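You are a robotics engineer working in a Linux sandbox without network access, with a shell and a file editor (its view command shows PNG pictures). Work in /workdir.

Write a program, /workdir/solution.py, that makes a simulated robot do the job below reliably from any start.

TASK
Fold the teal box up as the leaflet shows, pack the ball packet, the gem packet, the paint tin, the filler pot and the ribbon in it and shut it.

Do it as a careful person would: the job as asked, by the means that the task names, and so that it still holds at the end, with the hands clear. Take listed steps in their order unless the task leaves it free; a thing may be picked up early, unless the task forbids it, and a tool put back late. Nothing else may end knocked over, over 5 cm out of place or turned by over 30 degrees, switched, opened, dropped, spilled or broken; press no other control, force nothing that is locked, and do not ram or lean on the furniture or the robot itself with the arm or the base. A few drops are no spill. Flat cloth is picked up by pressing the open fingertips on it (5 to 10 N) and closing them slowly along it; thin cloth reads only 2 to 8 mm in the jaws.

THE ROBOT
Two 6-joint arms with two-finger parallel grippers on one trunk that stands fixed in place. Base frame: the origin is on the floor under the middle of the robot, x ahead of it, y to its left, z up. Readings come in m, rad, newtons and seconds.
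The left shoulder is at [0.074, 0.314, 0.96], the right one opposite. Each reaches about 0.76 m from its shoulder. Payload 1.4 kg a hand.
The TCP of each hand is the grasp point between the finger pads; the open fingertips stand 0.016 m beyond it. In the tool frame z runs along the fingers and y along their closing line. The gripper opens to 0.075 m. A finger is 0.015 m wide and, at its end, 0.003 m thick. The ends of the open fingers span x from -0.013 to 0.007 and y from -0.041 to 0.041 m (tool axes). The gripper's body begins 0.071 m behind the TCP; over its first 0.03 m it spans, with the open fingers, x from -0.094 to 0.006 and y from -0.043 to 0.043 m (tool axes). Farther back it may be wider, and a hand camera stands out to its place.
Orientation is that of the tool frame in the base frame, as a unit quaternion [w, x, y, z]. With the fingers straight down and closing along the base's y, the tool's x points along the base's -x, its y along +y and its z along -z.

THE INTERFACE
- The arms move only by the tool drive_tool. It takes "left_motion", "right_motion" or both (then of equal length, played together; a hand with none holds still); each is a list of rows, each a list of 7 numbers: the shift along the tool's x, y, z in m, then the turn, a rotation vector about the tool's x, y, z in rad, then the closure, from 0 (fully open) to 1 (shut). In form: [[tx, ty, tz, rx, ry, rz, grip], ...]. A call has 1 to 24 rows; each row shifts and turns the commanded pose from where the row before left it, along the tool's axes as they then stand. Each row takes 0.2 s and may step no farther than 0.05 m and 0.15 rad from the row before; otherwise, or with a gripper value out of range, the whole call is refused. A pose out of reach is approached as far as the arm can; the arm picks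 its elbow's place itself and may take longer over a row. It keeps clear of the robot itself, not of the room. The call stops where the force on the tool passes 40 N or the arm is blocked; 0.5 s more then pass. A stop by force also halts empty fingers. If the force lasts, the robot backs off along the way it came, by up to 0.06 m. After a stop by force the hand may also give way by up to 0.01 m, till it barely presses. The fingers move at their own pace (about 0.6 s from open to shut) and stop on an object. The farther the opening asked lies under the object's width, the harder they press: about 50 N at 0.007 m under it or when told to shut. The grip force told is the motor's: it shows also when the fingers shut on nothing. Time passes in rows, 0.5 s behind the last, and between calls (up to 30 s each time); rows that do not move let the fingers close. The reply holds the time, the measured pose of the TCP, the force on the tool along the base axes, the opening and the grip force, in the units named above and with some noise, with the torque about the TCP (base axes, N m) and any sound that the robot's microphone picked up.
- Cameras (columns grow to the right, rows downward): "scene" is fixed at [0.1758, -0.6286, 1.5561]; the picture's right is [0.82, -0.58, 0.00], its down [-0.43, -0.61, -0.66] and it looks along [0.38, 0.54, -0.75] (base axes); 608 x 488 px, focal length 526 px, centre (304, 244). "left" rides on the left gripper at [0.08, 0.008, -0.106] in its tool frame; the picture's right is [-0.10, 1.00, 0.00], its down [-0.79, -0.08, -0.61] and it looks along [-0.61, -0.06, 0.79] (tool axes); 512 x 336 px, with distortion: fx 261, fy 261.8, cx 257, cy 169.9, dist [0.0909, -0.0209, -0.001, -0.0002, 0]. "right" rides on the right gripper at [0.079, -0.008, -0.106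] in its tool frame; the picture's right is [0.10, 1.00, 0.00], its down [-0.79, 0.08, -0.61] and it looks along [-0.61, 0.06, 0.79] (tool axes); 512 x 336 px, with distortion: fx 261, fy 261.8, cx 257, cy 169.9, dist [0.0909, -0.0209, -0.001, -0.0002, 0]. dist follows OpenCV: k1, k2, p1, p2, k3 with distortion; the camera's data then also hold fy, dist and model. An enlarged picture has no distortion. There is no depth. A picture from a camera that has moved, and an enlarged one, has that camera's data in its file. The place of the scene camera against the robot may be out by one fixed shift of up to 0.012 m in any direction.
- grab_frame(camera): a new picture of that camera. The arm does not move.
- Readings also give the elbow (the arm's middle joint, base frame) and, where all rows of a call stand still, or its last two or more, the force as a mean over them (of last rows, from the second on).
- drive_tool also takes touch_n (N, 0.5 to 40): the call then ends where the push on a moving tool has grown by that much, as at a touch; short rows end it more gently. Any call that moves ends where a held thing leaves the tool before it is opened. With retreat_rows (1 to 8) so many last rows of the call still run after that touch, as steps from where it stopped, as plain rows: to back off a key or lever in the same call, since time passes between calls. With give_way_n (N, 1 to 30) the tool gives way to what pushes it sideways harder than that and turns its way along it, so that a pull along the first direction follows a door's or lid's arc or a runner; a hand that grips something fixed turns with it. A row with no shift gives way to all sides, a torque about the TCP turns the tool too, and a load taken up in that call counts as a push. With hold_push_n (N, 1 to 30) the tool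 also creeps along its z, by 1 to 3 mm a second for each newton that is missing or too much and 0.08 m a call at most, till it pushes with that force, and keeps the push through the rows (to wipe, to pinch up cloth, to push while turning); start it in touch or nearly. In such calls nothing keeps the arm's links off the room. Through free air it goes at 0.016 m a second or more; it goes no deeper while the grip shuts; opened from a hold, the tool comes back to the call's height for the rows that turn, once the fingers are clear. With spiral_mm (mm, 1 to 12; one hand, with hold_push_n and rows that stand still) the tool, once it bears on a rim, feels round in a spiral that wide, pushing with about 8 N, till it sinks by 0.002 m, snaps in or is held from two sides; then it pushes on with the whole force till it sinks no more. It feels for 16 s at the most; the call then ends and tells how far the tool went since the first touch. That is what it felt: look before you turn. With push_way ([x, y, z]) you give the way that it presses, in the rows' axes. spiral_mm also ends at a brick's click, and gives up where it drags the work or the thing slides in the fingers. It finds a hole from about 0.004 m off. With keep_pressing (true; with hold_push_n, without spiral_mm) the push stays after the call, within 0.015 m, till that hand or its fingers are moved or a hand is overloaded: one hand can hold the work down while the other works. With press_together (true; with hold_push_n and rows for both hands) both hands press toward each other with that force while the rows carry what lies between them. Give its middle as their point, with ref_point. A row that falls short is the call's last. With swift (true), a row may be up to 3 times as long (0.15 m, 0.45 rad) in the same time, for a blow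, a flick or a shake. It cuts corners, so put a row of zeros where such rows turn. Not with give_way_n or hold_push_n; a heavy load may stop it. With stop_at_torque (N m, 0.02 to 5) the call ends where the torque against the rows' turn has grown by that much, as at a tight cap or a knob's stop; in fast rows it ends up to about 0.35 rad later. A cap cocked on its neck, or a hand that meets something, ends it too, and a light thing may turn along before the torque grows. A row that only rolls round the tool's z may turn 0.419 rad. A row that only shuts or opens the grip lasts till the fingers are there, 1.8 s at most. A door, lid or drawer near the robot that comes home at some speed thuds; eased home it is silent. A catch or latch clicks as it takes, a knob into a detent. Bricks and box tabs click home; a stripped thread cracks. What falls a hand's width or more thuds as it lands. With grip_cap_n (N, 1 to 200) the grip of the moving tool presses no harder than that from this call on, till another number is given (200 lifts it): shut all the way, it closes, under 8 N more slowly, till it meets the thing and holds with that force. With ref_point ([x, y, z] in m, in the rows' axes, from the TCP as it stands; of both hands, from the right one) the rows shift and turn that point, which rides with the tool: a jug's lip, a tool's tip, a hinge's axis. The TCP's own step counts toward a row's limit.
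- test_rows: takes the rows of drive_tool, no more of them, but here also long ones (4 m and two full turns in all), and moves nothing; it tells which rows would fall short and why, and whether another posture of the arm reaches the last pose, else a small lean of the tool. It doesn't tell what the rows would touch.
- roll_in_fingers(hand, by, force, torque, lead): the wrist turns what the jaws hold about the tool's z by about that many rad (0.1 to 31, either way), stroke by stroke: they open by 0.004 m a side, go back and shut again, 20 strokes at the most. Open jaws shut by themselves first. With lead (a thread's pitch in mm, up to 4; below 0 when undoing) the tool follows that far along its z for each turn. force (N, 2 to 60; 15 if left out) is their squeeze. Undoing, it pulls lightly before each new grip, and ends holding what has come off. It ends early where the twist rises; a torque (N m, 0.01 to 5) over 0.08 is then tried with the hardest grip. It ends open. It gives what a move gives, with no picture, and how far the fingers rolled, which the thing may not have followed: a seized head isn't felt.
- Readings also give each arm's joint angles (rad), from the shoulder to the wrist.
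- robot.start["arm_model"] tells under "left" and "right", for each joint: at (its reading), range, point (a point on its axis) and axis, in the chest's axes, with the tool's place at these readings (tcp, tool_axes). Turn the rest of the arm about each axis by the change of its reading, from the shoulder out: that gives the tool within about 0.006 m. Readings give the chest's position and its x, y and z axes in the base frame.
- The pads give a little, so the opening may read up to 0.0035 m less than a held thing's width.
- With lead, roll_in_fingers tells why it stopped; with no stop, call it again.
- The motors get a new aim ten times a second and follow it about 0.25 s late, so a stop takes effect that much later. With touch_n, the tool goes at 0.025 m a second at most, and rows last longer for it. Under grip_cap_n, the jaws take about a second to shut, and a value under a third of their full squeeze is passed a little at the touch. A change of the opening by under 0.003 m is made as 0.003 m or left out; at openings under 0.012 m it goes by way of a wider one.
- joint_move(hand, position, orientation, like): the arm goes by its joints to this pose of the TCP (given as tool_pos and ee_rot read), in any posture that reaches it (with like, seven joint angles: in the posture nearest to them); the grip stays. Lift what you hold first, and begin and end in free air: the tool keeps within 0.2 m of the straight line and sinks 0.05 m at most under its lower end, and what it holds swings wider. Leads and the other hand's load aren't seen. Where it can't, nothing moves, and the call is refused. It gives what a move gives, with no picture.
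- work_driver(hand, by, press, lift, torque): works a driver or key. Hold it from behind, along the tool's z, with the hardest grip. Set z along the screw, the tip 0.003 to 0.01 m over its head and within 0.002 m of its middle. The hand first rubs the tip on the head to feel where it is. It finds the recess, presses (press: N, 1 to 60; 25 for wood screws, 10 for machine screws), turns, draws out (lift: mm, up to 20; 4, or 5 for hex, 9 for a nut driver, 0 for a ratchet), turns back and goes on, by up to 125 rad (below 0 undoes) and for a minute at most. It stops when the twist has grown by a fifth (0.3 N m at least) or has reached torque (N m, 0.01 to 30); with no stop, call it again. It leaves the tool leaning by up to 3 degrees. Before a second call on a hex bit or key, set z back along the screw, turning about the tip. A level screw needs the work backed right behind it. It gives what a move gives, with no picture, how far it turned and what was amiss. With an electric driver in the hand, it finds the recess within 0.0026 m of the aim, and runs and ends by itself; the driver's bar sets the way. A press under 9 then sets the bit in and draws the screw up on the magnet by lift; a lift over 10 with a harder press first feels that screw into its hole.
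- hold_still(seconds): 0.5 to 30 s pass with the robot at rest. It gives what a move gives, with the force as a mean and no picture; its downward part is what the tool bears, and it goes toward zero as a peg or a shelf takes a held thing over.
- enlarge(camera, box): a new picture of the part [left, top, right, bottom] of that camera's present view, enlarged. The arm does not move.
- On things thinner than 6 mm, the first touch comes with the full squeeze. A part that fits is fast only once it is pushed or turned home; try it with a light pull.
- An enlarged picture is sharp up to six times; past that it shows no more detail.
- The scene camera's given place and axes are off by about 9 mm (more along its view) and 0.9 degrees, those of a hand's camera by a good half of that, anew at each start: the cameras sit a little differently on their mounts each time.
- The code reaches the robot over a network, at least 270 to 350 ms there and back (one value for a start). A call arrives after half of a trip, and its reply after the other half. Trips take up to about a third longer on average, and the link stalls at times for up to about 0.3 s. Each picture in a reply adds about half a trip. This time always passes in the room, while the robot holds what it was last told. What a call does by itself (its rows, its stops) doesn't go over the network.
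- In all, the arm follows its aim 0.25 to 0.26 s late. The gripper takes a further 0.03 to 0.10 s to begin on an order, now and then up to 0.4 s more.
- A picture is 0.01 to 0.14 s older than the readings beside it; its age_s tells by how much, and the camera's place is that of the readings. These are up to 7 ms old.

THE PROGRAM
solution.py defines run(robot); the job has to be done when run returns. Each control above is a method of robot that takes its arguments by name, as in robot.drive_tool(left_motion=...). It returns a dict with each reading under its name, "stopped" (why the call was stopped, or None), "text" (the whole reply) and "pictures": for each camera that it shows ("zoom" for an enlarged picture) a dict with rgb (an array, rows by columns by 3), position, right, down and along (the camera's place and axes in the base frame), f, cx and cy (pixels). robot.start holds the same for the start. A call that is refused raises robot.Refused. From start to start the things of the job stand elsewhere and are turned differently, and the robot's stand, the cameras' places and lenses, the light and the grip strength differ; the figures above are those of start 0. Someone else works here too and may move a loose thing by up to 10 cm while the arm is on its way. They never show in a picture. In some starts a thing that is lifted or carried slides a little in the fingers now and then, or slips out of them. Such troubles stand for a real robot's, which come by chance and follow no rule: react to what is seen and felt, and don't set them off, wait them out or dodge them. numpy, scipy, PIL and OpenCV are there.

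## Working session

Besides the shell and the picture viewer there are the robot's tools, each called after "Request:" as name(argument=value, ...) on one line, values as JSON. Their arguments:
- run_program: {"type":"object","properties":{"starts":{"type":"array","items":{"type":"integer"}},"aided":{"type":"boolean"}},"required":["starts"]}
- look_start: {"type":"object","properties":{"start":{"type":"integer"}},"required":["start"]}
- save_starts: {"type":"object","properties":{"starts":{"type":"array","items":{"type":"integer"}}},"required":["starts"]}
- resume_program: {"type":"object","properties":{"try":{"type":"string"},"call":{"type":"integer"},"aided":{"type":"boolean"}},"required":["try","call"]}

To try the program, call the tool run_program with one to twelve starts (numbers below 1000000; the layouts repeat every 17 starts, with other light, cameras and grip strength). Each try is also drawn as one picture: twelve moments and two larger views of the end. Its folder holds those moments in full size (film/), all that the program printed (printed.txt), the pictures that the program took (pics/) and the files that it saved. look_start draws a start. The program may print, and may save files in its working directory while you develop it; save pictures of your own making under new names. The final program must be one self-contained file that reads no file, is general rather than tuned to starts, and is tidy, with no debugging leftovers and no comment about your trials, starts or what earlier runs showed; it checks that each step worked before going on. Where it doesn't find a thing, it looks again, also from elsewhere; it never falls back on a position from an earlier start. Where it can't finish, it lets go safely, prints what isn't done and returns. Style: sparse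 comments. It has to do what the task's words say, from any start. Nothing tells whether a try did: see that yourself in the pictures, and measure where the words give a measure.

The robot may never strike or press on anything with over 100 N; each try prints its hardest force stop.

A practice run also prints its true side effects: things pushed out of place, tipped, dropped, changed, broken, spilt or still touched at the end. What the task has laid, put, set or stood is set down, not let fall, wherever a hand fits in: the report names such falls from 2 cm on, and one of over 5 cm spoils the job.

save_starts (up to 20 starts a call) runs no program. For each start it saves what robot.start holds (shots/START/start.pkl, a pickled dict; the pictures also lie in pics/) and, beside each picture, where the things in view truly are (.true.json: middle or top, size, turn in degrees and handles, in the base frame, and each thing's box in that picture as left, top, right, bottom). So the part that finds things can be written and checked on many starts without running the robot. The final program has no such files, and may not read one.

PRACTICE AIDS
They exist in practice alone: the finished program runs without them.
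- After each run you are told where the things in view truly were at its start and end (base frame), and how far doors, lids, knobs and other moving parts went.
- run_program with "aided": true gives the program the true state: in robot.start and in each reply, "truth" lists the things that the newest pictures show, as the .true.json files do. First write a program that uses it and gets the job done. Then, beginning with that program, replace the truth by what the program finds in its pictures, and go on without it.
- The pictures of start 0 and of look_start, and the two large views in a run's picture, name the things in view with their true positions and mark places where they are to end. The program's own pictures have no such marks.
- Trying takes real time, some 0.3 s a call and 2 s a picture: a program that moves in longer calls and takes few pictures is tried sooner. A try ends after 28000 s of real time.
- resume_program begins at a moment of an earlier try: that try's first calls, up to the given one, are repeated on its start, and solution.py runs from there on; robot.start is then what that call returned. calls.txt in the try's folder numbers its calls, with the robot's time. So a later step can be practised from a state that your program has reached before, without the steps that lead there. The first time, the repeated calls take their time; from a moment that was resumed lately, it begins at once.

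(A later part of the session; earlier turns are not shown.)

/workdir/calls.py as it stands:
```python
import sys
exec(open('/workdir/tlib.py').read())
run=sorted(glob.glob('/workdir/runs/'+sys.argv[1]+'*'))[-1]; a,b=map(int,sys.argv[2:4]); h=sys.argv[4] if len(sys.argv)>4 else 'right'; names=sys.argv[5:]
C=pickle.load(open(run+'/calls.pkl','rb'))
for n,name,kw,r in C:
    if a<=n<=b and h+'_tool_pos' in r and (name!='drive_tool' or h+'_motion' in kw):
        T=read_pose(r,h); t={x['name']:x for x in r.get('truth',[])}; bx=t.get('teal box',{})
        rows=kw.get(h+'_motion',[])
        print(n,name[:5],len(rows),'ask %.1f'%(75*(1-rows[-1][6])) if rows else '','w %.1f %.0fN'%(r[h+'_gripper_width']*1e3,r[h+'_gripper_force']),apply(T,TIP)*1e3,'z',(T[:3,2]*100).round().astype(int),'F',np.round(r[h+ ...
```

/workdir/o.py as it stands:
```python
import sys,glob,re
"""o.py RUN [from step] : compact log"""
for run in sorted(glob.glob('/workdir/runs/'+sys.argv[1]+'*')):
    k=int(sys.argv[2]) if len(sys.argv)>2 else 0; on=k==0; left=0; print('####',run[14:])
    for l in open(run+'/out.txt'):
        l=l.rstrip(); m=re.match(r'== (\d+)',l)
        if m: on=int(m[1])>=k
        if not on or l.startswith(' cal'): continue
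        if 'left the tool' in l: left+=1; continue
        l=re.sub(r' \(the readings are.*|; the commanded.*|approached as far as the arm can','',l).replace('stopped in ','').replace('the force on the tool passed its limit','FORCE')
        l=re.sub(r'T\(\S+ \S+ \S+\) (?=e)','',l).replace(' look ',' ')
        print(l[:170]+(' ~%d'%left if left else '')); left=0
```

```bash
cd /workdir; cat cl.sh; cat dev.py; ./cl.sh 069_start7 579 596 right "back wall" lid flap
```

```text
#!/bin/bash
# cl.sh RUN a b hand names...
python3 /workdir/calls.py "$@" | sed "s/right front ear/nfe/;s/left front ear/ffe/;s/ wall//g;s/wall //g;s/'//g;s/  */ /g;s/drive //" | cut -c1-200


# ---- dev harness
import pickle, io, contextlib, traceback, base64, zlib, time, sys
np.set_printoptions(suppress=True, linewidth=200, precision=1)
TN={'right side':'near','left side':'far','right front ear':'near front ear','left front ear':'far front ear','right back ear':'near back ear','left back ear':'far back ear','front wall':'front','wall top':'top','inner wall':'inner','back wall':'back','lid':'lid','lid flap':'flap','right lid wing':'near wing','left lid wing':'far wing'}
def short(n): return ''.join(w[0] for w in n.split()) if ' ' in n else n
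def dump(o):
    if isinstance(o,(Hand,Chain,Box,Ground,Rig)) or type(o).__name__ in('Item',): return ('OBJ',type(o).__name__,{k:dump(v) for k,v in o.__dict__.items() if k not in('robot','left','right')})
    if isinstance(o,list): return [dump(x) for x in o]
    if isinstance(o,dict): return {k:dump(v) for k,v in o.items()}
    return o
def load(o):
    if isinstance(o,tuple) and len(o)==3 and isinstance(o[0],str) and o[0]=='OBJ':
        c=globals()[o[1]]; x=c.__new__(c); x.__dict__.update({k:load(v) for k,v in o[2].items()}); return x
    if isinstance(o,list): return [load(x) for x in o]
    if isinstance(o,dict): return {k:load(v) for k,v in o.items()}
    return o
class Spy:
    def __init__(s,robot,n=0): s.r=robot; s.start=robot.start; s.Refused=robot.Refused; s.n=n; s.T={}; s.now={}; s.calls=[]; s.pic=None; s.t=0; s.upd(robot.start)
    def upd(s,r):
        if 'truth' in r: s.now={t['name']:t for t in r['truth']}; s.T.update(s.now)
        s.t=r.get('t',s.t)
    def folds(s): return {TN[k[9:]]:t['now'] for k,t in s.now.items() if k[9:] in TN}
    def __getattr__(s,name):
        def call(**kw):
            assert s.t<LIMIT,'time limit'; s.n+=1; r=getattr(s.r,name)(**kw); s.upd(r)
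            if r.get('pictures'): s.pic=r['pictures']
            odd=[l for l in r.get('text','').split('\n') if l.startswith(('stopped','heard')) or 'out of reach' in l]
            if odd: print('  ! #%d'%s.n,' | '.join(odd).replace('; the commanded pose is now the measured one','')[:220])
            s.calls.append((s.n,name,kw,{k:v for k,v in r.items() if k not in('pictures','text')}))
            return r
        return call
def state(spy,box=None):
    b=spy.T.get('teal box'); out=''
    if b:
        out='T(%.3f %.3f %.0f%s)'%(*b['centre'][:2],b['yaw']%360-180,' tilt%d'%b['tilt'] if b['tilt'] else '')
        if box: out+=' e(%.0f %.0f %.1f z%.1f)'%((box.spot[0]-b['centre'][0])*1e3,(box.spot[1]-b['centre'][1])*1e3,box.spot[2]/RAD-(b['yaw']%360-180),(box.pose[2,3]-TABLE-CARD/2)*1e3)
    F=spy.folds()
    for n in CREASES:
        t=F.get(n); m=box.fold[n] if box else None
        if box is None:
            if t is not None and abs(t)>3: out+=' %s %.0f'%(short(n),t)
        elif (t is not None and abs(t-m)>3) or n in state.watch: out+=' %s %.0f/%s'%(short(n),m,'%.0f'%t if t is not None else '?')
    return out
state.watch=()
LOOKS=[]; _find=find_box
def find_box(box,view,unsure=None,*a,**kw):
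    t0=time.process_time(); fit=_find(box,view,unsure,*a,**kw); spy=JOB.robot; state.watch=tuple(unsure or ())
    cam=list(spy.pic)[0]; ok=fit.good and all(fit.shows(c) for c in unsure or ())
    if VERBOSE>1 or not ok or unsure: print(' look #%d %s n%d %.2f%s'%(spy.n,cam[0],fit.count,fit.share,'' if ok else ' BAD' if not fit.good else ' UNSHOWN'),state(spy,fit.box))
    pic=dict(spy.pic[cam]); pic['rgb']=cv2.imencode('.png',np.asarray(pic['rgb'],'u1'))[1]
    LOOKS.append(dict(n=spy.n,cam=cam,pic=pic,pose=view.pose,box=(box.pose,box.fold),unsure=unsure,a=a,kw=kw,fit=(fit.box.pose,fit.box.fold,fit.count,fit.share,ok),truth=dict(spy.now),T=dict(spy.T)))
    return fit
def say(*a):
    print('  #%d'%JOB.robot.n,*a,state(JOB.robot))
_cal=Hand.calibrate
def cal(self,s,spot,lee):
    r=_cal(self,s,spot,lee)
    if len(s)>4: print(' cal',self.name,len(s),'miss',r[1]*1e3,'dq',self.errors[:6]/RAD,'base',self.errors[6:9]*1e3,'cam',self.errors[9:12]*1e3)
    return r
Hand.calibrate=cal
def traced(cls,*names):
    for n in names:
        def f(self,*a,_f=getattr(cls,n),_n=n,**k):
            r=_f(self,*a,**k); say(_n); return r
        setattr(cls,n,f)
traced(Builder,'lock_tabs','prop')
def rel(spy,name):
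    b=spy.T.get('teal box'); t=spy.now.get(name)
    if not b or not t: return ''
    p=rot(-Z*(b['yaw']-180)*RAD)@(np.array(t['centre'])-b['centre'])
    return 'true in box (%.0f %.0f %.0f) yaw %.0f tilt %d'%(*p*1e3,(t['yaw']-b['yaw']+90)%180-90,t['tilt'])
_spot=Packer.spot_item; ITEMLOOKS=[]
def spot_item(self,item,view,near,span):
    ok=_spot(self,item,view,near,span); spy=self.robot; t=spy.now.get(item.name)
    if not ok: print('  #%d no %s (span %.2f)'%(spy.n,item.name,span)) if span<.1 or item.pose is not None else 0
    elif item.name in self.seats: print('  #%d %s %.2f seat'%(spy.n,item.name,item.score),(self.seats[item.name][:2,3]*1e3).round(),rel(spy,item.name))
    elif span<.1 or t and np.linalg.norm(item.pose[:2,3]-t['centre'][:2])>.03: print('  #%d %s %.2f z%.0f'%(spy.n,item.name,item.score,item.pose[2,3]*1e3-740),((item.pose[:2,3]-t['centre'][:2])*1e3).round() if t else item.pose[:2,3]*1e3)
    return ok
Packer.spot_item=spot_item
_seek=Item.seek
def seek(self,view,box,near,span):
    r=_seek(self,view,box,near,span)
    if span==0.02: print('  #%d in hand'%JOB.robot.n,None if r is None else ((inv(near)@r)[:2,3]*1e3).round(),'%.2f w%.1f %.0fN'%(self.score,JOB.left.opening*1e3,JOB.left.squeeze))
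    return r
Item.seek=seek
LIMIT=3000
VERBOSE=1; RESUME=[]; UNTIL=99; HOOK=None
def run(robot):
    global JOB
    with open('out.txt','w') as o, contextlib.redirect_stdout(o):
        try:
            if RESUME:
                C=[pickle.loads(zlib.decompress(base64.b64decode(r))) for r in RESUME]; C=[(n,k,load(d)) for n,k,d in C]
                n,k,JOB=min(C,key=lambda c:sum(np.linalg.norm(h.read[:3,3]-robot.start[h.name+'_tool_pos']) for h in c[2].hands)); JOB.robot=Spy(robot,n); JOB.left,JOB.right=JOB.hands
            else: k=0; JOB=Job(Spy(robot))
            spy=JOB.robot; steps=JOB.steps()
            if HOOK: HOOK(JOB)
            for i in range(k,min(UNTIL,len(steps))):
                print('==',i,steps[i][0],'#%d t=%.0f'%(spy.n,spy.t)); ok=JOB.attempt(*steps[i])
                if i==0: print('edge',JOB.ground.edge,np.round(JOB.flat_spot(),3).tolist(),np.round(JOB.tray_spot(),3).tolist())
                if not ok: print('GAVE UP'); break
                pickle.dump((spy.n,i+1,dump(JOB)),open('state%d.pkl'%(i+1),'wb'))
            else:
                if UNTIL>len(steps): JOB.withdraw()
            print('== end #%d t=%.0f'%(spy.n,spy.t),state(spy))
        except Exception: traceback.print_exc(file=o)
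        pickle.dump(LOOKS,open('looks.pkl','wb')); pickle.dump(JOB.robot.calls,open('calls.pkl','wb'))
580 10 ask 40.0 w 40.0 0N [ 386.6 -369.4 823.1] z [ 2 44 -90] F [-2 1 0] [0.385, -0.028, 0.741] {lid: -0.8}
582 3 ask 40.0 w 40.0 0N [ 387.3 -344.1 769.8] z [ 2 43 -90] F [-1 0 1] [0.385, -0.028, 0.741] {lid: -0.8}
583 1 ask 40.0 w 40.0 0N [ 385.7 -343.1 766.5] z [ 2 43 -90] F [ 1 -1 0] [0.385, -0.028, 0.741] {lid: -0.8}
584 1 ask 15.0 w 15.1 0N [ 385. -341.6 766.3] z [ 1 43 -90] F [-1 0 1] [0.385, -0.028, 0.741] {lid: -0.8}
585 1 ask 0.0 w 2.2 53N [ 385.4 -340.3 766.5] z [ 2 44 -90] F [0 0 2] [0.385, -0.028, 0.741] {lid: -0.9}
586 19 ask 0.0 w 2.2 53N [ 384.8 -251.8 929.7] z [ -1 -23 -97] F [-5 -1 -2] [0.386, -0.029, 0.743] 1 {lid: 3.7}
587 hold_ 0 w 2.2 53N [ 384.7 -251.5 929.8] z [ -1 -23 -97] F [-1 0 -1] [0.386, -0.029, 0.743] 1 {lid: 3.7}
588 9 ask 0.0 w 2.2 53N [ 385.9 -308.5 862.4] z [ 1 5 -100] F [1 1 1] [0.386, -0.029, 0.742] {lid: 2.4}
589 1 ask 40.0 w 40.0 0N [ 385.2 -308.8 860.9] z [ 0 5 -100] F [-1 0 1] [0.386, -0.029, 0.741] {}
590 2 ask 40.0 w 40.0 0N [ 384.9 -313.1 914.2] z [ -1 6 -100] F [-3 0 -2] [0.386, -0.029, 0.741] {}
592 17 ask 0.0 w 0.0 40N [ 315.2 -236.1 871. ] z [ 13 5 -99] F [ 2 -1 0] [0.386, -0.029, 0.741] {lid: -1.0}
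594 23 ask 40.0 w 40.0 0N [ 389.7 -365.3 839.6] z [ 1 44 -90] F [-4 2 0] [0.386, -0.029, 0.741] {lid: -1.0}
596 2 ask 40.0 w 40.0 0N [ 392.9 -342.4 790. ] z [ 2 43 -90] F [ 1 -1 2] [0.386, -0.029, 0.741] {lid: -1.0}
```

```bash
cd /workdir; cat src/h_pack.py src/i_shut.py src/j_run.py
```

```text
COLOURS = {"white": (34, 33.5, 32.5), "purple": (32, 21, 47), "yellow": (47, 39, 14), "pink": (40, 28, 32),
           "wood": (42, 34, 24), "teal": (17, 42, 41)}
BOARD = TABLE + 0.008


def colour_mask(rgb, colour):
    shares = 100 * rgb / (rgb.sum(-1, keepdims=True) + 1)
    misses = (shares[..., None, :] - np.array(list(COLOURS.values()))) ** 2 @ [1, 2, 1]
    return misses.argmin(-1) == list(COLOURS).index(colour)


class Block:
    """An upright block, or a cylinder if it has no width; its pose is the middle of its bottom."""

    def __init__(self, length, width, height, pose=None):
        self.size = np.array([length, width or length, height]) / 1000
        self.radius = 0 if width else self.size[0] / 2
        self.pose = pose

    def beside(self, points):
        q = np.abs(points[..., :2]) - self.size[:2] / 2 + self.radius
        return np.linalg.norm(q.clip(0), axis=-1) + q.max(-1).clip(None, 0) - self.radius

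    def distance(self, points):
        points = apply(inv(self.pose), points)
        return np.maximum(self.beside(points), points[..., 2] - self.size[2])

    def outline(self):
        ways = np.array([heading(a) for a in np.arange(16) * np.pi / 8])
        return (ways if self.radius else (1.5 * ways).clip(-1, 1)) * self.size / 2


class Item(Block):
    """A thing to pack; slot is its x, y and turn in the box, rim the edge of its top that has another colour."""

    def __init__(self, name, size, colour, slot, rim=0.0):
        super().__init__(*size)
        self.name, self.dimensions, self.colour, self.rim = name, size, colour, rim
        self.slot = frame(rot(Z * slot[2] * RAD), [slot[0] / 1000, slot[1] / 1000, CARD / 2])

    def seek(self, view, box, near, span):
        """The pose, in the plane of near and within span of it, at which the view shows the item's top, or None."""
        cell = 0.001 if span < 0.05 else 0.0025
        steps = np.arange(-round((span + 0.045) / cell), round((span + 0.045) / cell) + 1) * cell
        grid = np.stack(np.broadcast_arrays(steps[:, None], steps, self.size[2]), -1)
        points = apply(near, grid)
        uv = view.project(points)
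        rgb, seen = sample(view.rgb, uv), view.holds(uv)
        seen[seen] = box.hit(view.eye, points[seen] - view.eye)[0] > 0.97
        value = np.float32(rgb.max(-1) * colour_mask(rgb, self.colour) * seen)
        value = cv2.morphologyEx(value, cv2.MORPH_CLOSE, np.ones((2 * int(0.003 / cell) + 1,) * 2))
        brightest = np.maximum(cv2.dilate(value, np.ones((int(0.03 / cell),) * 2)), 0.5 * np.percentile(view.rgb.max(-1), 90))
        top = (10 * (value / brightest - 0.68)).clip(-1, 1) * seen
        edge = round(span / cell)
        best, most = None, 0.72 if span < 0.05 else 0.85
        for yaw in [0] if self.radius else np.arange(-90, 90, 2 if span < 0.05 else 9) * RAD:
            depth = -self.beside(grid[edge:-edge, edge:-edge] @ rot(Z * yaw)) - self.rim
            kernel = (depth / 0.002).clip(-1, 1) * (depth > -0.007)
            kernel = np.float32(kernel / np.where(kernel > 0, 2 * kernel.clip(0).sum(), 2 * (-kernel).clip(0).sum()))
            agree, shown = (cv2.matchTemplate(np.float32(image), k, cv2.TM_CCORR)
                            for image, k in ((top, kernel), (seen, np.abs(kernel))))
            agree = np.where(shown > 0.7, agree / np.maximum(shown, 0.7) - 0.1 * (1 - shown), 0)
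            if agree.max() > most:
                most = agree.max()
                shift = (np.array(np.unravel_index(agree.argmax(), agree.shape)) - edge) * cell
                best = near @ frame(rot(Z * yaw), [*shift, 0])
        self.score = most
        return best

    def on_wood(self, view, pose):
        around = apply(pose, self.outline() * 1.5)
        return colour_mask(sample(view.rgb, view.project(around)), "wood").mean() > 0.6


def hand_hull(width):
    """Points on the fingers, the gripper's body and the camera, with the jaws this wide."""
    fingers = [(x, side * (500 * width + y), 16 - d) for d in range(0, 72, 7) for x in np.linspace(-13 - 0.93 * d, 7, 5)
               for y in (0, 3 + 0.325 * d) for side in (-1, 1)]
    body = itertools.product(np.linspace(-94, 6, 6), (-43, 0, 43), [-71])
    camera = itertools.product((60, 97), (-20, 20), (-93, -118))
    return np.array([*fingers, *body, *camera]) / 1000


class Packer(Builder):
    """Packs the things with the left hand."""

    PAD = TIP - 0.004 * Z
    WALLS = ((2.8, 170, 53, 81.5, 0), (2.8, 170, 53, -81.5, 0), (164, 10, 54, 0, 83), (164, 2.8, 50, 0, -83.5))

    def __init__(self, robot):
        super().__init__(robot)
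        self.items = [Item("ball packet", (58, 40, 21), "white", (38, 26, 0)),
                      Item("gem packet", (46, 34, 18), "purple", (-42, -4, 0)),
                      Item("paint tin", (45, None, 21), "white", (-30, 41, 0), 0.0035),
                      Item("filler pot", (48, None, 21), "yellow", (-27, -51, 0)),
                      Item("ribbon", (44, None, 18), "pink", (30, -27, 0))]
        self.seats = {}

    def obstacles(self, item):
        for other in self.items:
            if other.name in self.seats:
                other.pose = self.box.pose @ self.seats[other.name]
        walls = [Block(*size, self.box.pose @ frame(None, [x / 1000, y / 1000, 0])) for *size, x, y in self.WALLS]
        return walls + [other for other in self.items if other is not item and other.pose is not None]

    def clearance(self, item, points):
        near = [block for block in self.obstacles(item) if block.distance(points.reshape(-1, 3)[::17]).min() < 0.06]
        return np.min([block.distance(points).min(-1) for block in near] + [np.ones(points.shape[:-2])], 0)

    def margin(self, points):
        """How far these points keep from where the wings, the flap and the back ears are to be."""
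        x, y, _ = np.moveaxis(apply(inv(self.box.pose), points), -1, 0)
        return np.minimum(0.073 - np.abs(x), np.minimum(0.069 - y, y + 0.082)).min(-1)

    def packed(self, item):
        if item.name not in self.seats:
            return False
        others = self.obstacles(item)[len(self.WALLS):]
        outline = apply(item.pose, item.outline())
        return self.margin(outline) > -0.002 and all(other.distance(outline).min() > -0.004 for other in others)

    def reaching(self, point, bearing, tilt, roll=0):
        """The hand with its pads at the point, its camera towards the bearing and its top tilted that way."""
        cam = heading(bearing)
        return tool(-Z - np.tan(tilt * RAD) * cam + np.tan(roll * RAD) * np.cross(Z, cam), cam, point, self.PAD)

    def spot_item(self, item, view, near, span):
        """Takes an item's place from a view, be it in the box, on the board or on the table."""
        pose = item.seek(view, self.box, frame(None, [*near[:2], BOARD]), span)
        if pose is None:
            return False
        boxed = self.margin(pose[None, :3, 3]) > -0.005
        height = self.box.pose[2, 3] + CARD / 2 if boxed else TABLE if item.on_wood(view, pose) else BOARD
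        pose = item.seek(view, self.box, frame(None, [*pose[:2, 3], height]), 0.012)
        if pose is None:
            return False
        item.pose = pose
        self.seats.pop(item.name, None)
        if boxed:
            self.seats[item.name] = inv(self.box.pose) @ pose
        return True

    def overview(self, wanted):
        """Looks over the table and into the box until these items are seen."""
        hand, wanted = self.left, list(wanted)
        x, y, _ = self.box.spot
        stations = [(0.36, 0.22), (0.38, 0.10), (0.38, 0.34), (0.46, 0.2), (0.29, 0.2), (x - 0.03, y + 0.03), (x - 0.05, y - 0.03)]
        for station, turn in [(station, turn) for turn in (0, -0.9) for station in stations]:
            point = np.array([*station, TABLE + 0.17])
            poses = [self.reaching(point, self.inward(point) + turn, tilt) for tilt in (-10, 0, 10, 20, 30)]
            self.go(hand, hand.easiest(poses, lambda pose: [pose]), 0)
            view = self.view(hand)
            for item in list(wanted):
                near, span = ((0.48, 0.15), 0.28) if item.pose is None else (item.pose[:2, 3], 0.28 if turn else 0.15)
                if self.spot_item(item, view, near, span):
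                    wanted.remove(item)
            if not wanted:
                return
        raise Trouble(f"the {wanted[0].name} isn't to be seen")

    def inward(self, point):
        x, y, _ = self.left.chain.point[0] - point
        return np.arctan2(y, x)

    def inspect(self, item):
        """Looks at an item from as steeply above as the arm allows."""
        point = item.pose[:3, 3]
        poses = [backed(self.reaching(point, self.inward(point) + turn, tilt), 0.115)
                 for tilt in (0, 8, 16, 24, 32) for turn in (0, -0.8, 0.8, -1.5)]
        poses = [raised(pose, max(0, TABLE + 0.085 - pose[2, 3])) for pose in poses]
        self.travel(self.left, self.left.easiest(poses, lambda pose: [pose]), OPENING, TABLE + 0.085)
        if self.margin(point[None]) > -0.04:
            self.look(self.left)
        if not self.spot_item(item, self.view(self.left), point, 0.04):
            self.overview([item])

    def plan_pick(self, item):
        """The hand's pose, the item's width in the jaws and their opening."""
        middle = apply(item.pose, Z * item.size[2] / 2)
        yaw = np.arctan2(item.pose[1, 0], item.pose[0, 0])
        options = []
        turns, offsets = (range(0, 360, 15), [0]) if item.radius else (range(0, 360, 90), (0, 0.011))
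        for turn, offset, tilt, roll in itertools.product(turns, offsets, (0, 10, 18, 25, 31, 37, 43), (0, -10, 10)):
            pose = self.reaching(middle + offset * heading(yaw + turn * RAD), yaw + turn * RAD, tilt, roll)
            across = item.size[0 if turn % 180 else 1]
            cost = 0.0002 * abs(tilt - 20) + 0.0004 * abs(roll) + 0.4 * (across - item.size[1]) + 0.15 * offset
            cost -= 0.001 * np.cos(yaw + turn * RAD - self.inward(middle))
            for width in (min(OPENING, across + 0.022), across + 0.009):
                room = self.clearance(item, apply(pose, hand_hull(width)))
                options.append((cost - min(room, 0.006) - 0.4 * (width - across), pose, across, width))
        for _, pose, across, width in sorted(options, key=lambda option: option[0]):
            if min(self.left.ease(T) for T in (pose, backed(pose, 0.08), raised(pose, 0.01))) > 0.03:
                return pose, across, width
        raise Trouble(f"the {item.name} is out of reach")

    def plan_place(self, item, hold, across):
        """The hand's pose that sets the item down near its slot, with room for the fingers; hold is the item in the hand."""
        steps = np.arange(-0.104, 0.105, 0.004)
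        places = apply(self.box.pose, item.slot[:3, 3] + [(x, y, 0) for x in steps for y in steps])
        places = places[self.margin(places[:, None]) > item.size[1] / 2]
        away = np.linalg.norm(apply(inv(self.box.pose @ item.slot), places), axis=1)
        awaited = [Block(*other.dimensions, self.box.pose @ other.slot) for other in self.items
                   if other is not item and other.name not in self.seats]
        picked, options = np.arctan2(-hold[0, 2], -hold[2, 2]) / RAD, []
        for bearing, tilt in itertools.product(np.arange(45, 226, 15) * RAD + self.box.spot[2], (10, 17, 24)):
            if abs(tilt - picked) > 21:
                continue
            pose = self.reaching(np.zeros(3), bearing, tilt)
            outline = apply(pose @ hold, item.outline())
            shift = -np.r_[outline[:, :2].mean(0), outline[:, 2].min()]
            feet = places[:, None] + (outline + shift) * [1, 1, 0]
            room = np.minimum(self.margin(feet) + 0.002, self.clearance(item, feet))
            free = np.flatnonzero(room > 0)
            if len(free):
                hull = apply(pose, hand_hull(across + 0.008)) + shift
                room = np.minimum(room[free], self.clearance(item, places[free, None] + hull)).clip(None, 0.007)
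                crowding = sum((0.01 - block.distance(feet[free]).min(1)).clip(0) for block in awaited)
                costs = 0.15 * away[free] + 0.5 * crowding + 0.00008 * abs(tilt - picked) - room - 3 * room.clip(None, 0)
                options += [(costs[i], frame(None, places[free[i]] + shift) @ pose) for i in np.argsort(costs)[:6]]
        for _, pose in sorted(options, key=lambda option: option[0]):
            if min(self.left.ease(pose), self.left.ease(raised(pose, 0.06))) > 0.03:
                return pose
        raise Trouble(f"there is no room for the {item.name}")

    def pick(self, item):
        """Gives the hand's pose as it closed on the item, and the item's width in the jaws."""
        hand = self.left
        for _ in range(5):
            pose, across, width = self.plan_pick(item)
            seen, above = item.pose, backed(pose, 0.085)
            self.travel(hand, hand.lifted(above, TABLE + 0.075 - above[2, 3]), OPENING, TABLE + 0.085)
            if not self.spot_item(item, self.view(hand), seen[:3, 3], 0.03):
                self.overview([item])
            elif gap(seen, item.pose)[0] < 0.012:
                pose, across, width = self.plan_pick(item)
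                if gap(pose, above)[1] < 0.3:
                    break
        else:
            raise Trouble(f"the {item.name} doesn't stay in its place")
        self.move(hand, backed(pose, 0.03), width, speed=0.08, settle=2)
        self.move(hand, pose, speed=0.05, settle=1)
        hand.cap = 9
        self.grip(hand, 0)
        self.wait(0.5)
        return pose, across

    def holding(self, across):
        return abs(self.left.opening - across) < 0.007

    def set_down(self, pose, across):
        hand = self.left
        self.move(hand, hand.lifted(pose, 0.03), speed=0.06, settle=2)
        if not self.holding(across):
            raise Trouble("the thing has slipped")
        self.move(hand, raised(pose, 0.009), speed=0.03)
        if hand.pose[2, 3] > pose[2, 3] + 0.016:
            raise Trouble("something is in the way")
        self.move(hand, raised(pose, -0.001), speed=0.03, settle=1)
        self.grip(hand, across + 0.008)
        self.move(hand, hand.lifted(pose, 0.03), speed=0.05)

    def transfer(self, item):
        hand = self.left
        origin, across = self.pick(item)
        hold = inv(origin) @ item.pose
        try:
            if not self.holding(across):
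                raise Trouble("the fingers have missed")
            self.move(hand, [hand.lifted(origin, height) for height in (0.03, 0.075)], speed=0.08)
            self.hover(hand, lambda: hand.lifted(self.plan_place(item, hold, across), 0.072), 0, TABLE + 0.08)
            view = self.view(hand)
            seen = item.seek(view, self.box, hand.pose @ hold, 0.02)
            if seen is not None:
                hold = inv(hand.pose) @ seen
            place = self.plan_place(item, hold, across)
            item.pose = frame(None, (place @ hold)[:3, 3])
            self.seats.pop(item.name, None)
            self.travel(hand, hand.lifted(place, 0.072), 0)
            self.set_down(place, across)
        except Trouble as trouble:
            print(f"Trouble with the {item.name}: {trouble}")
            if self.holding(across):
                item.pose = origin @ hold
                self.travel(hand, hand.lifted(origin, 0.075), 0, TABLE + 0.08)
                self.set_down(origin, across)
            else:
                self.grip(hand, min(OPENING, hand.opening + 0.008))
        finally:
            hand.cap = 200
        self.move(hand, hand.lifted(hand.want, TABLE + 0.09 - hand.want[2, 3]), speed=0.1)

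    def pack(self):
        if np.linalg.norm((self.box.pose[:3, 3] - self.left.chain.point[0])[:2]) > 0.53 and not self.seats:
            self.park(self.left)
            self.bring(self.ground.spot((0.35, -0.03), 0.07, [(-0.1, 0.1, -0.15, 0.11), (-0.1, 0.1, -0.35, -0.15)]), ["near"])
        self.park(self.right)
        self.overview([item for item in self.items if item.name not in self.seats] or self.items[:1])
        for item in self.items * 2:
            for _ in range(5):
                if self.packed(item):
                    break
                self.transfer(item)
                self.inspect(item)
        for item in self.items:
            self.inspect(item)
        loose = [item.name for item in self.items if not self.packed(item)]
        if loose:
            raise Trouble(f"the {loose[0]} doesn't lie in the box")


class Closer(Packer):
    """Shuts the lid with the right hand while the left one steadies the box."""

    def steady(self):
        """The left hand holds the box down with the front wall's top edge in the gap between its fingers."""
        def pose(y, z):
            return self.astride([-0.045, y, z], 58, 0.013, 1)

        for _ in range(3):
            self.hover(self.left, lambda: pose(0.125, 0.095), 0.013)
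            self.move(self.left, pose(0.098, 0.051), settle=2)
            self.move(self.left, pose(0.084, 0.051), speed=0.03, settle=1)
            self.move(self.left, pose(0.084, 0.038), speed=0.03)
            self.move(self.left, pose(0.085, 0.042), force=-9 * Z - Y)
            say('steady', (apply(inv(self.box.pose) @ self.left.pose, TIP) * 1e3))
            if self.left.pose[2, 3] > self.left.want[2, 3] - 0.012:
                return
            self.unsteady()
        raise Trouble("the box can't be steadied")

    def unsteady(self):
        self.move(self.left, self.left.want)
        self.move(self.left, raised(backed(self.left.want, 0.04), 0.015))

    def on_lid(self, back, lid, tilt, depth=22):
        """The open right hand whose rear finger pushes the lid: by its edge while that is low, then on its outer face."""
        panel = Box(np.eye(4), {"back": back, "lid": lid}).frames["lid"]
        if back + lid < 90 - tilt:
            point = apply(panel, [0, -0.3034, -CARD / 2]) - rot(X * tilt * RAD) @ Z * depth / 1000
        else:
            point = apply(panel, [0, depth / 1000 - 0.3024, -CARD / 2])
        return self.astride(point, -tilt, OPENING, -1, self.lean)

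    def tucking(self, lid, tilt, flap, lever):
        """Pose and opening of the right hand with one finger on the lid and the other on the flap."""
        frames = Box(np.eye(4), {"back": 89, "lid": lid, "flap": flap}).frames
        point = apply(frames["flap"], [0.01, -0.3024 - lever / 1000, -CARD / 2])
        normal, across = frames["lid"][:3, 2], rot(X * tilt * RAD) @ -Y
        width = (apply(frames["lid"], [0, -0.25, -CARD / 2]) - point) @ normal / (across @ normal)
        return self.astride(point, -tilt, width, 1, self.lean), width

    def swing_lid(self):
        hand = self.right

        def behind():
            return self.on_lid(self.box.fold["back"], self.box.fold["lid"], 35) @ frame(None, -0.015 * Y)

        if self.box.fold["back"] < 60:
            self.hover(hand, lambda: backed(behind(), 0.06), OPENING)
            self.move(hand, behind(), speed=0.08, settle=1)
            backs = np.arange(88, self.box.fold["back"], -10)[::-1]
            way = [(back, 0, 35) for back in backs] + [(89, 10, 35), (89, 20, 35)]
        else:
            self.hover(hand, lambda: backed(self.on_lid(self.box.fold["back"], self.box.fold["lid"], 30, 30), 0.05), OPENING)
            way = [(self.box.fold["back"], self.box.fold["lid"], 30, 30)]
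        way += [step for step in ((89, 35, 30, 25), (89, 45, 22, 30), (89, 55, 12, 32)) if step[1] > way[-1][1]]
        self.unsure = {"back": (20, 95), "lid": (-6, 95)}
        self.move(hand, [self.on_lid(*step) for step in way + [(89, 62, 5, 35)]], speed=0.08, settle=1)

    def shut(self):
        hand = self.right
        self.steady()
        for self.lean in (0, 8, 14, 20):
            if min(hand.ease(T) for T in (self.on_lid(25, 0, 35), self.on_lid(89, 10, 35), self.tucking(77, -10, 112, 20)[0])) > 0.07:
                break
        self.swing_lid()
        say('swung', self.lean)
        for step in ((62, 0, 70, 32), (63, -4, 85, 28), (65, -6, 100, 26), (68, -8, 112, 25), (73, -8, 114, 24), (77, -10, 112, 20)):
            pose, width = self.tucking(*step)
            self.move(hand, [pose] * 2, width, speed=0.04, settle=2)
            self.view(self.left)
            say('tuck', step)
        self.move(hand, self.on_lid(89, 79, -5, 52), OPENING, speed=0.04, settle=1)
        self.box, self.unsure = self.box.folded({"back": 89, "flap": 95, "near wing": 89, "far wing": 89}), {"lid": (60, 92)}
        self.look(hand)
        if self.box.fold["lid"] < 76.5:
            raise Trouble("the flap isn't in")
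        for step in ((89, 81, 10, 52), (89, 86, 15, 52), (90, 90, 15, 52), (90, 92, 15, 52)):
            self.move(hand, self.on_lid(*step), speed=0.04, settle=1)
            say('press', step, self.right.pose[2, 3] - self.right.want[2, 3])
        self.wait(15)
        self.move(hand, raised(hand.want, 0.09), speed=0.04)
        self.unsteady()
        self.wait(5)
        self.box, self.unsure = self.box.folded({"back": 90, "flap": 89}), {"lid": (40, 94)}
        self.see(hand)
        if self.box.fold["lid"] < 87:
            raise Trouble("the lid doesn't stay shut")


class Job(Closer):
    def steps(self):
        return [("finding the box", self.survey),
                ("the side walls", self.sides),
                ("gauging the left arm", self.gauge_left),
                ("the ears", self.ears),
                ("the front wall", self.front),
                ("the wall's top", self.top),
                ("the inner wall", self.tray),
                ("the back wall", self.back),
                ("the wings and the flap", self.wings),
                ("packing", self.pack),
                ("shutting the lid", self.shut)]

    def withdraw(self):
        """Lets go and lifts both hands clear."""
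        waiting = list(self.hands)
        for hand in self.hands * 3:
            if hand in waiting:
                try:
                    if apply(hand.want, TIP)[2] < self.clear_height():
                        self.travel(hand, hand.want, min(OPENING, hand.opening + 0.02))
                    self.park(hand)
                    waiting.remove(hand)
                except Trouble as trouble:
                    print(f"The {hand.name} hand can't withdraw: {trouble}")
        self.drop_hold()

    def attempt(self, name, step):
        for _ in range(4):
            try:
                step()
                return True
            except (Trouble, self.robot.Refused) as trouble:
                print(f"Trouble with {name}: {trouble}")
                self.withdraw()
        return False


def run(robot):
    job = Job(robot)
    steps = job.steps()
    while steps and job.attempt(*steps[0]):
        steps.pop(0)
    job.withdraw()
    print("Not done: " + ", ".join(name for name, _ in steps) if steps else "The box is folded, packed and shut.")
```

```bash
cd /workdir; python3 o.py 069_start2 3 | cut -c1-170 | head -70;  python3 o.py 069_start11 6 | cut -c1-170| head -70
```

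```text
#### 069_start2
== 3 the ears #172 t=376
  #178 pinned [-54.4 179.3   3.7] T(0.413 -0.181 0) near 71 far 80
 #191 r n115 0.87 e(-18 -3 -0.8 z1.5) far 80/80 fbe 89/87
 #205 r n169 0.90 e(-18 -1 -0.0 z0.8) near 72/72 nbe 88/88
 #219 r n93 0.78 UNSHOWN e(-20 1 -0.4 z3.6) far 78/80 ffe 94/77
 #221 r n125 0.86 UNSHOWN e(-20 -0 -0.5 z2.1) far 79/80 ffe 97/77
 #223 r n172 0.89 UNSHOWN e(-18 1 -0.0 z2.4) far 79/80 ffe 79/77
 #225 r n106 0.90 e(-19 -2 -0.4 z0.5) far 77/80 ffe 80/77
  #234 pinned [ 57.2 181.1   0.7] T(0.415 -0.182 0) near 72 nbe 88 ffe 77 fbe 87
 #247 r n132 0.78 UNSHOWN e(-19 -2 -0.2 z3.2) near 56/70 nfe 98/77
 #249 r n219 0.79 e(-18 -2 0.0 z1.2) near 70/70 nfe 84/77
== 4 the front wall #251 t=573
 #279 r n100 0.81 UNSHOWN e(-14 -3 0.2 z-0.3) front 71/50 top -0/9 nfe 84/77 far 80/76
 #281 r n88 0.76 UNSHOWN e(-14 -1 0.2 z1.1) front 43/50 top 15/9 near 68/72 nfe 83/77 far 79/76
 #283 r n84 0.68 UNSHOWN e(-14 -1 -0.6 z-0.2) front 9/50 top 17/9 near 68/72 nfe 82/77 far 79/76
 #285 r n94 0.72 UNSHOWN e(-17 -2 -0.1 z0.7) front 47/50 top 11/9 near 69/72 nfe 83/77 far 80/76
 #288 r n148 0.87 e(-17 -2 -0.5 z1.2) front 48/50 top 14/9 nfe 83/77
== 5 the wall's top #288 t=660
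 #302 r n82 0.52 BAD e(-9 -19 -0.2 z-0.8) front 58/80 top 31/8 near 72/58 nfe 82/93 far 76/65 ffe 77/94
 #304 r n62 0.44 BAD T(0.352 -0.203 0 tilt13) e(13 -22 -6.7 z-0.1) front 64/74 top 22/9 near 72/58 nfe 82/93 far 76/65 ffe 77/93
 #306 r n15 0.12 BAD T(0.304 -0.130 -45 tilt16) e(-7 -8 12.5 z0.1) front 75/68 top 81/9 near 72/58 nfe 82/93 far 76/65 ffe 77/93
 #309 r n0 0.00 BAD T(0.195 -0.220 -131 tilt161) e(203 26 128.7 z-0.0) front 74/? top 2/? ~1
 #312 r n0 0.00 BAD T(0.196 -0.221 -131 tilt162) e(202 27 128.7 z-0.0) front 10/? top 24/?
 #314 r n0 0.00 BAD T(0.196 -0.221 -131 tilt162) e(202 27 128.7 z-0.0) front 73/? top 32/?
 #315 s n26 0.13 BAD T(0.196 -0.221 -131 tilt162) e(411 205 169.3 z8.7) front 68/? top 45/?
 #317 r n0 0.00 BAD T(0.196 -0.221 -131 tilt162) e(202 27 128.7 z-0.0) front 73/? top 32/?
 #319 r n0 0.00 BAD T(0.196 -0.221 -131 tilt162) e(202 27 128.7 z-0.0) front 73/? top 58/?
 #321 r n0 0.00 BAD T(0.196 -0.221 -131 tilt162) e(202 27 128.7 z-0.0) front 74/? top 0/?
 #323 r n0 0.00 BAD T(0.196 -0.221 -131 tilt162) e(202 27 128.7 z-0.0) front 74/? top 90/?
 #325 r n0 0.00 BAD T(0.196 -0.221 -131 tilt162) e(202 27 128.7 z-0.0) front 73/? top 90/?
 #326 s n24 0.10 BAD T(0.196 -0.221 -131 tilt162) e(448 257 140.0 z-3.2) front 74/? top 66/?
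Trouble with the wall's top: the box can't be made out
 #333 r n0 0.00 BAD T(0.196 -0.221 -131 tilt162) e(202 27 128.7 z-0.0) front 66/? top 90/?
 #335 r n0 0.00 BAD T(0.196 -0.221 -131 tilt163) e(202 27 128.7 z-0.0) front 74/? top 90/?
 #337 r n0 0.00 BAD T(0.196 -0.221 -131 tilt163) e(202 27 128.7 z-0.0) front 74/? top 2/?
 #339 r n0 0.00 BAD T(0.196 -0.221 -131 tilt163) e(202 27 128.7 z-0.0) front 73/? top 90/?
 #342 r n0 0.00 BAD T(0.196 -0.221 -131 tilt163) e(202 27 128.7 z-0.0) front 10/? top 27/?
 #344 r n0 0.00 BAD T(0.196 -0.221 -131 tilt163) e(202 27 128.7 z-0.0) front 70/? top 38/?
 #345 s n23 0.11 BAD T(0.196 -0.221 -131 tilt163) e(416 208 169.3 z3.8) front 66/? top 48/?
 #347 r n0 0.00 BAD T(0.196 -0.221 -131 tilt163) e(202 27 128.7 z-0.0) front 70/? top 39/?
 #349 r n0 0.00 BAD T(0.196 -0.221 -131 tilt163) e(202 27 128.7 z-0.0) front 12/? top 24/?
 #351 r n0 0.00 BAD T(0.196 -0.221 -131 tilt163) e(202 27 128.7 z-0.0) front 74/? top 0/?
 #353 r n0 0.00 BAD T(0.196 -0.221 -131 tilt163) e(202 27 128.7 z-0.0) front 74/? top 90/?
 #355 r n0 0.00 BAD T(0.196 -0.221 -131 tilt163) e(202 27 128.7 z-0.0) front 73/? top 90/?
 #356 s n21 0.10 BAD T(0.196 -0.221 -131 tilt163) e(419 209 169.1 z1.6) front 74/? top 39/?
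Trouble with the wall's top: the box can't be made out
 #362 r n0 0.00 BAD T(0.196 -0.221 -131 tilt163) e(202 27 128.7 z-0.0) front 66/? top 90/?
 #364 r n0 0.00 BAD T(0.196 -0.221 -131 tilt163) e(202 27 128.7 z-0.0) front 74/? top 90/?
 #366 r n0 0.00 BAD T(0.196 -0.221 -131 tilt163) e(202 27 128.7 z-0.0) front 74/? top 0/?
 #368 r n0 0.00 BAD T(0.196 -0.221 -131 tilt163) e(202 27 128.7 z-0.0) front 73/? top 90/?
 #371 r n0 0.00 BAD T(0.196 -0.222 -131 tilt163) e(202 28 128.7 z-0.0) front 12/? top 24/?
 #373 r n0 0.00 BAD T(0.196 -0.222 -131 tilt163) e(202 28 128.7 z-0.0) front 70/? top 36/?
 #374 s n24 0.12 BAD T(0.196 -0.222 -131 tilt163) e(418 210 169.3 z3.7) front 67/? top 46/?
 #376 r n0 0.00 BAD T(0.196 -0.222 -131 tilt163) e(202 28 128.7 z-0.0) front 73/? top 30/?
 #378 r n0 0.00 BAD T(0.196 -0.222 -131 tilt163) e(202 28 128.7 z-0.0) front 12/? top 26/?
 #380 r n0 0.00 BAD T(0.196 -0.222 -131 tilt163) e(202 28 128.7 z-0.0) front 74/? top 0/?
 #382 r n0 0.00 BAD T(0.196 -0.222 -131 tilt163) e(202 28 128.7 z-0.0) front 74/? top 90/?
 #384 r n0 0.00 BAD T(0.196 -0.222 -131 tilt163) e(202 28 128.7 z-0.0) front 73/? top 90/?
 #385 s n19 0.09 BAD T(0.196 -0.222 -131 tilt163) e(436 129 132.2 z-2.3) front 64/? top 80/?
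Trouble with the wall's top: the box can't be made out
 #391 r n0 0.00 BAD T(0.196 -0.222 -131 tilt163) e(202 28 128.7 z-0.0) front 55/? top 90/?
 #393 r n0 0.00 BAD T(0.196 -0.222 -131 tilt163) e(202 28 128.7 z-0.0) front 74/? top 90/?
 #395 r n0 0.00 BAD T(0.196 -0.222 -131 tilt163) e(202 28 128.7 z-0.0) front 74/? top 0/?
 #397 r n0 0.00 BAD T(0.196 -0.222 -131 tilt163) e(202 28 128.7 z-0.0) front 73/? top 90/?
 #400 r n0 0.00 BAD T(0.197 -0.222 -131 tilt163) e(201 28 128.7 z-0.0) front 12/? top 27/?
 #402 r n0 0.00 BAD T(0.197 -0.222 -131 tilt163) e(201 28 128.7 z-0.0) front 72/? top 32/?
 #403 s n24 0.10 BAD T(0.197 -0.222 -131 tilt163) e(447 257 140.0 z-2.5) front 74/? top 66/?
 #405 r n0 0.00 BAD T(0.197 -0.222 -131 tilt163) e(201 28 128.7 z-0.0) front 70/? top 38/?
 #407 r n0 0.00 BAD T(0.197 -0.222 -131 tilt163) e(201 28 128.7 z-0.0) front 10/? top 27/?
#### 069_start11
== 6 the inner wall #276 t=605
  #298 down 7 0.7934742783967604 T(0.373 -0.127 0) front 90 top 84 inner 12 near 89 nfe 90 nbe 88 far 92 ffe 123
  #299 down 14 0.794161379544306 T(0.373 -0.127 0) front 90 top 84 inner 12 near 89 nfe 90 nbe 88 far 92 ffe 122
  #300 down 21 0.7896867329930586 T(0.373 -0.127 0) front 90 top 84 inner 12 near 89 nfe 91 nbe 88 far 92 ffe 122
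  #301 down 28 0.7913170605229458 T(0.373 -0.127 0) front 90 top 84 inner 12 near 89 nfe 91 nbe 88 far 92 ffe 122
  ! #312 row 7 (left hand): the arm was blocked
Trouble with the inner wall: row 7 (left hand): the arm was blocked
 #321 r n232 0.96 UNSHOWN e(-13 -0 0.4 z-0.3) front 20/?
 #324 r n249 0.89 e(-12 -1 0.1 z0.2) front 50/51 top 80/63 inner 99/2 nfe 89/79 ffe 89/81
 #327 r n145 0.97 e(-10 -1 0.3 z0.4) inner 9/2 nfe 89/79
  #345 down 7 0.7471935267607169 T(0.370 -0.122 0) front 89 top 95 inner 51 near 90 nfe 90 nbe 88 far 90 ffe 90
  #362 lock_tabs T(0.374 -0.126 -1) front 90 top 81 inner 98 near 89 nfe 90 nbe 88 ffe 90 fbe 86 ~4
== 7 the back wall #370 t=783
 #388 r n31 0.74 BAD e(-7 0 -0.3 z0.0) top 80/94 inner 99/85 back 0/9
 #391 r n38 0.20 BAD T(0.447 -0.276 -7 tilt38) e(9 122 -15.8 z-0.1) top 80/94 inner 99/85 back 0/33
 #393 r n35 0.15 BAD T(0.382 -0.305 -45 tilt37) e(82 60 67.6 z0.0) top 80/94 inner 99/85 back 33/31
 #395 r n38 0.16 BAD T(0.305 -0.280 -89 tilt37) e(124 29 107.4 z-0.0) top 80/94 inner 99/85 back 3/28
 #398 r n56 0.22 BAD e(-4 -2 89.4 z0.1) top 80/94 inner 99/85 back 9/13 ~1
 #399 s n125 0.66 BAD e(-22 -26 90.3 z16.0) top 80/94 inner 99/85 back 45/13 near 87/90
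 #402 r n70 0.34 BAD e(-15 -9 90.4 z1.4) top 80/94 inner 99/85 back 44/13 far 85/90
 #404 r n45 0.32 BAD e(-4 3 90.2 z-0.2) top 80/94 inner 99/85 back 45/13
  ! #405 right hand out of reach, : row 16 (row 16: the arm would meet the robot's body; short by 0.006 m and 0.087 rad)
Trouble with the back wall: the arm would meet the robot's body
 #412 r n23 0.15 BAD e(-5 3 90.0 z1.1) top 80/94 inner 99/85 back 45/13
 #414 r n44 0.32 BAD e(-3 1 89.8 z-0.2) top 80/94 inner 99/85 back 45/13
 #416 r n72 0.35 BAD e(-15 -9 90.3 z1.3) top 80/94 inner 99/85 back 45/13 far 85/90
  ! #417 right hand out of reach, : row 5 (row 5: the arm would meet the robot's body; short by 0.006 m and 0.07 rad)
Trouble with the back wall: the arm would meet the robot's body
 #425 r n24 0.16 BAD e(-1 6 86.2 z0.9) top 80/94 inner 99/85 back 44/13
 #427 r n45 0.32 BAD e(-3 2 89.8 z-0.2) top 80/94 inner 99/85 back 44/13
 #429 r n72 0.35 BAD e(-16 -9 90.3 z1.3) top 80/94 inner 99/85 back 45/13 far 85/90
  ! #430 right hand out of reach, : row 5 (row 5: the arm would meet the robot's body; short by 0.006 m and 0.07 rad)
Trouble with the back wall: the arm would meet the robot's body
 #438 r n27 0.18 BAD e(-22 -1 100.1 z1.1) top 80/94 inner 99/85 back 45/13
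 #440 r n44 0.32 BAD e(-3 1 89.8 z-0.1) top 80/94 inner 99/85 back 45/13
 #442 r n71 0.35 BAD e(-16 -9 90.3 z1.3) top 80/94 inner 99/85 back 45/13 far 85/90
  ! #443 right hand out of reach, : row 5 (row 5: the arm would meet the robot's body; short by 0.006 m and 0.07 rad)
Trouble with the back wall: the arm would meet the robot's body
GAVE UP
== end #447 t=1012 T(0.300 -0.260 -110) front 90 top 94 inner 85 back 13 near 90 nfe 90 far 90 ffe 90 fbe 86
```

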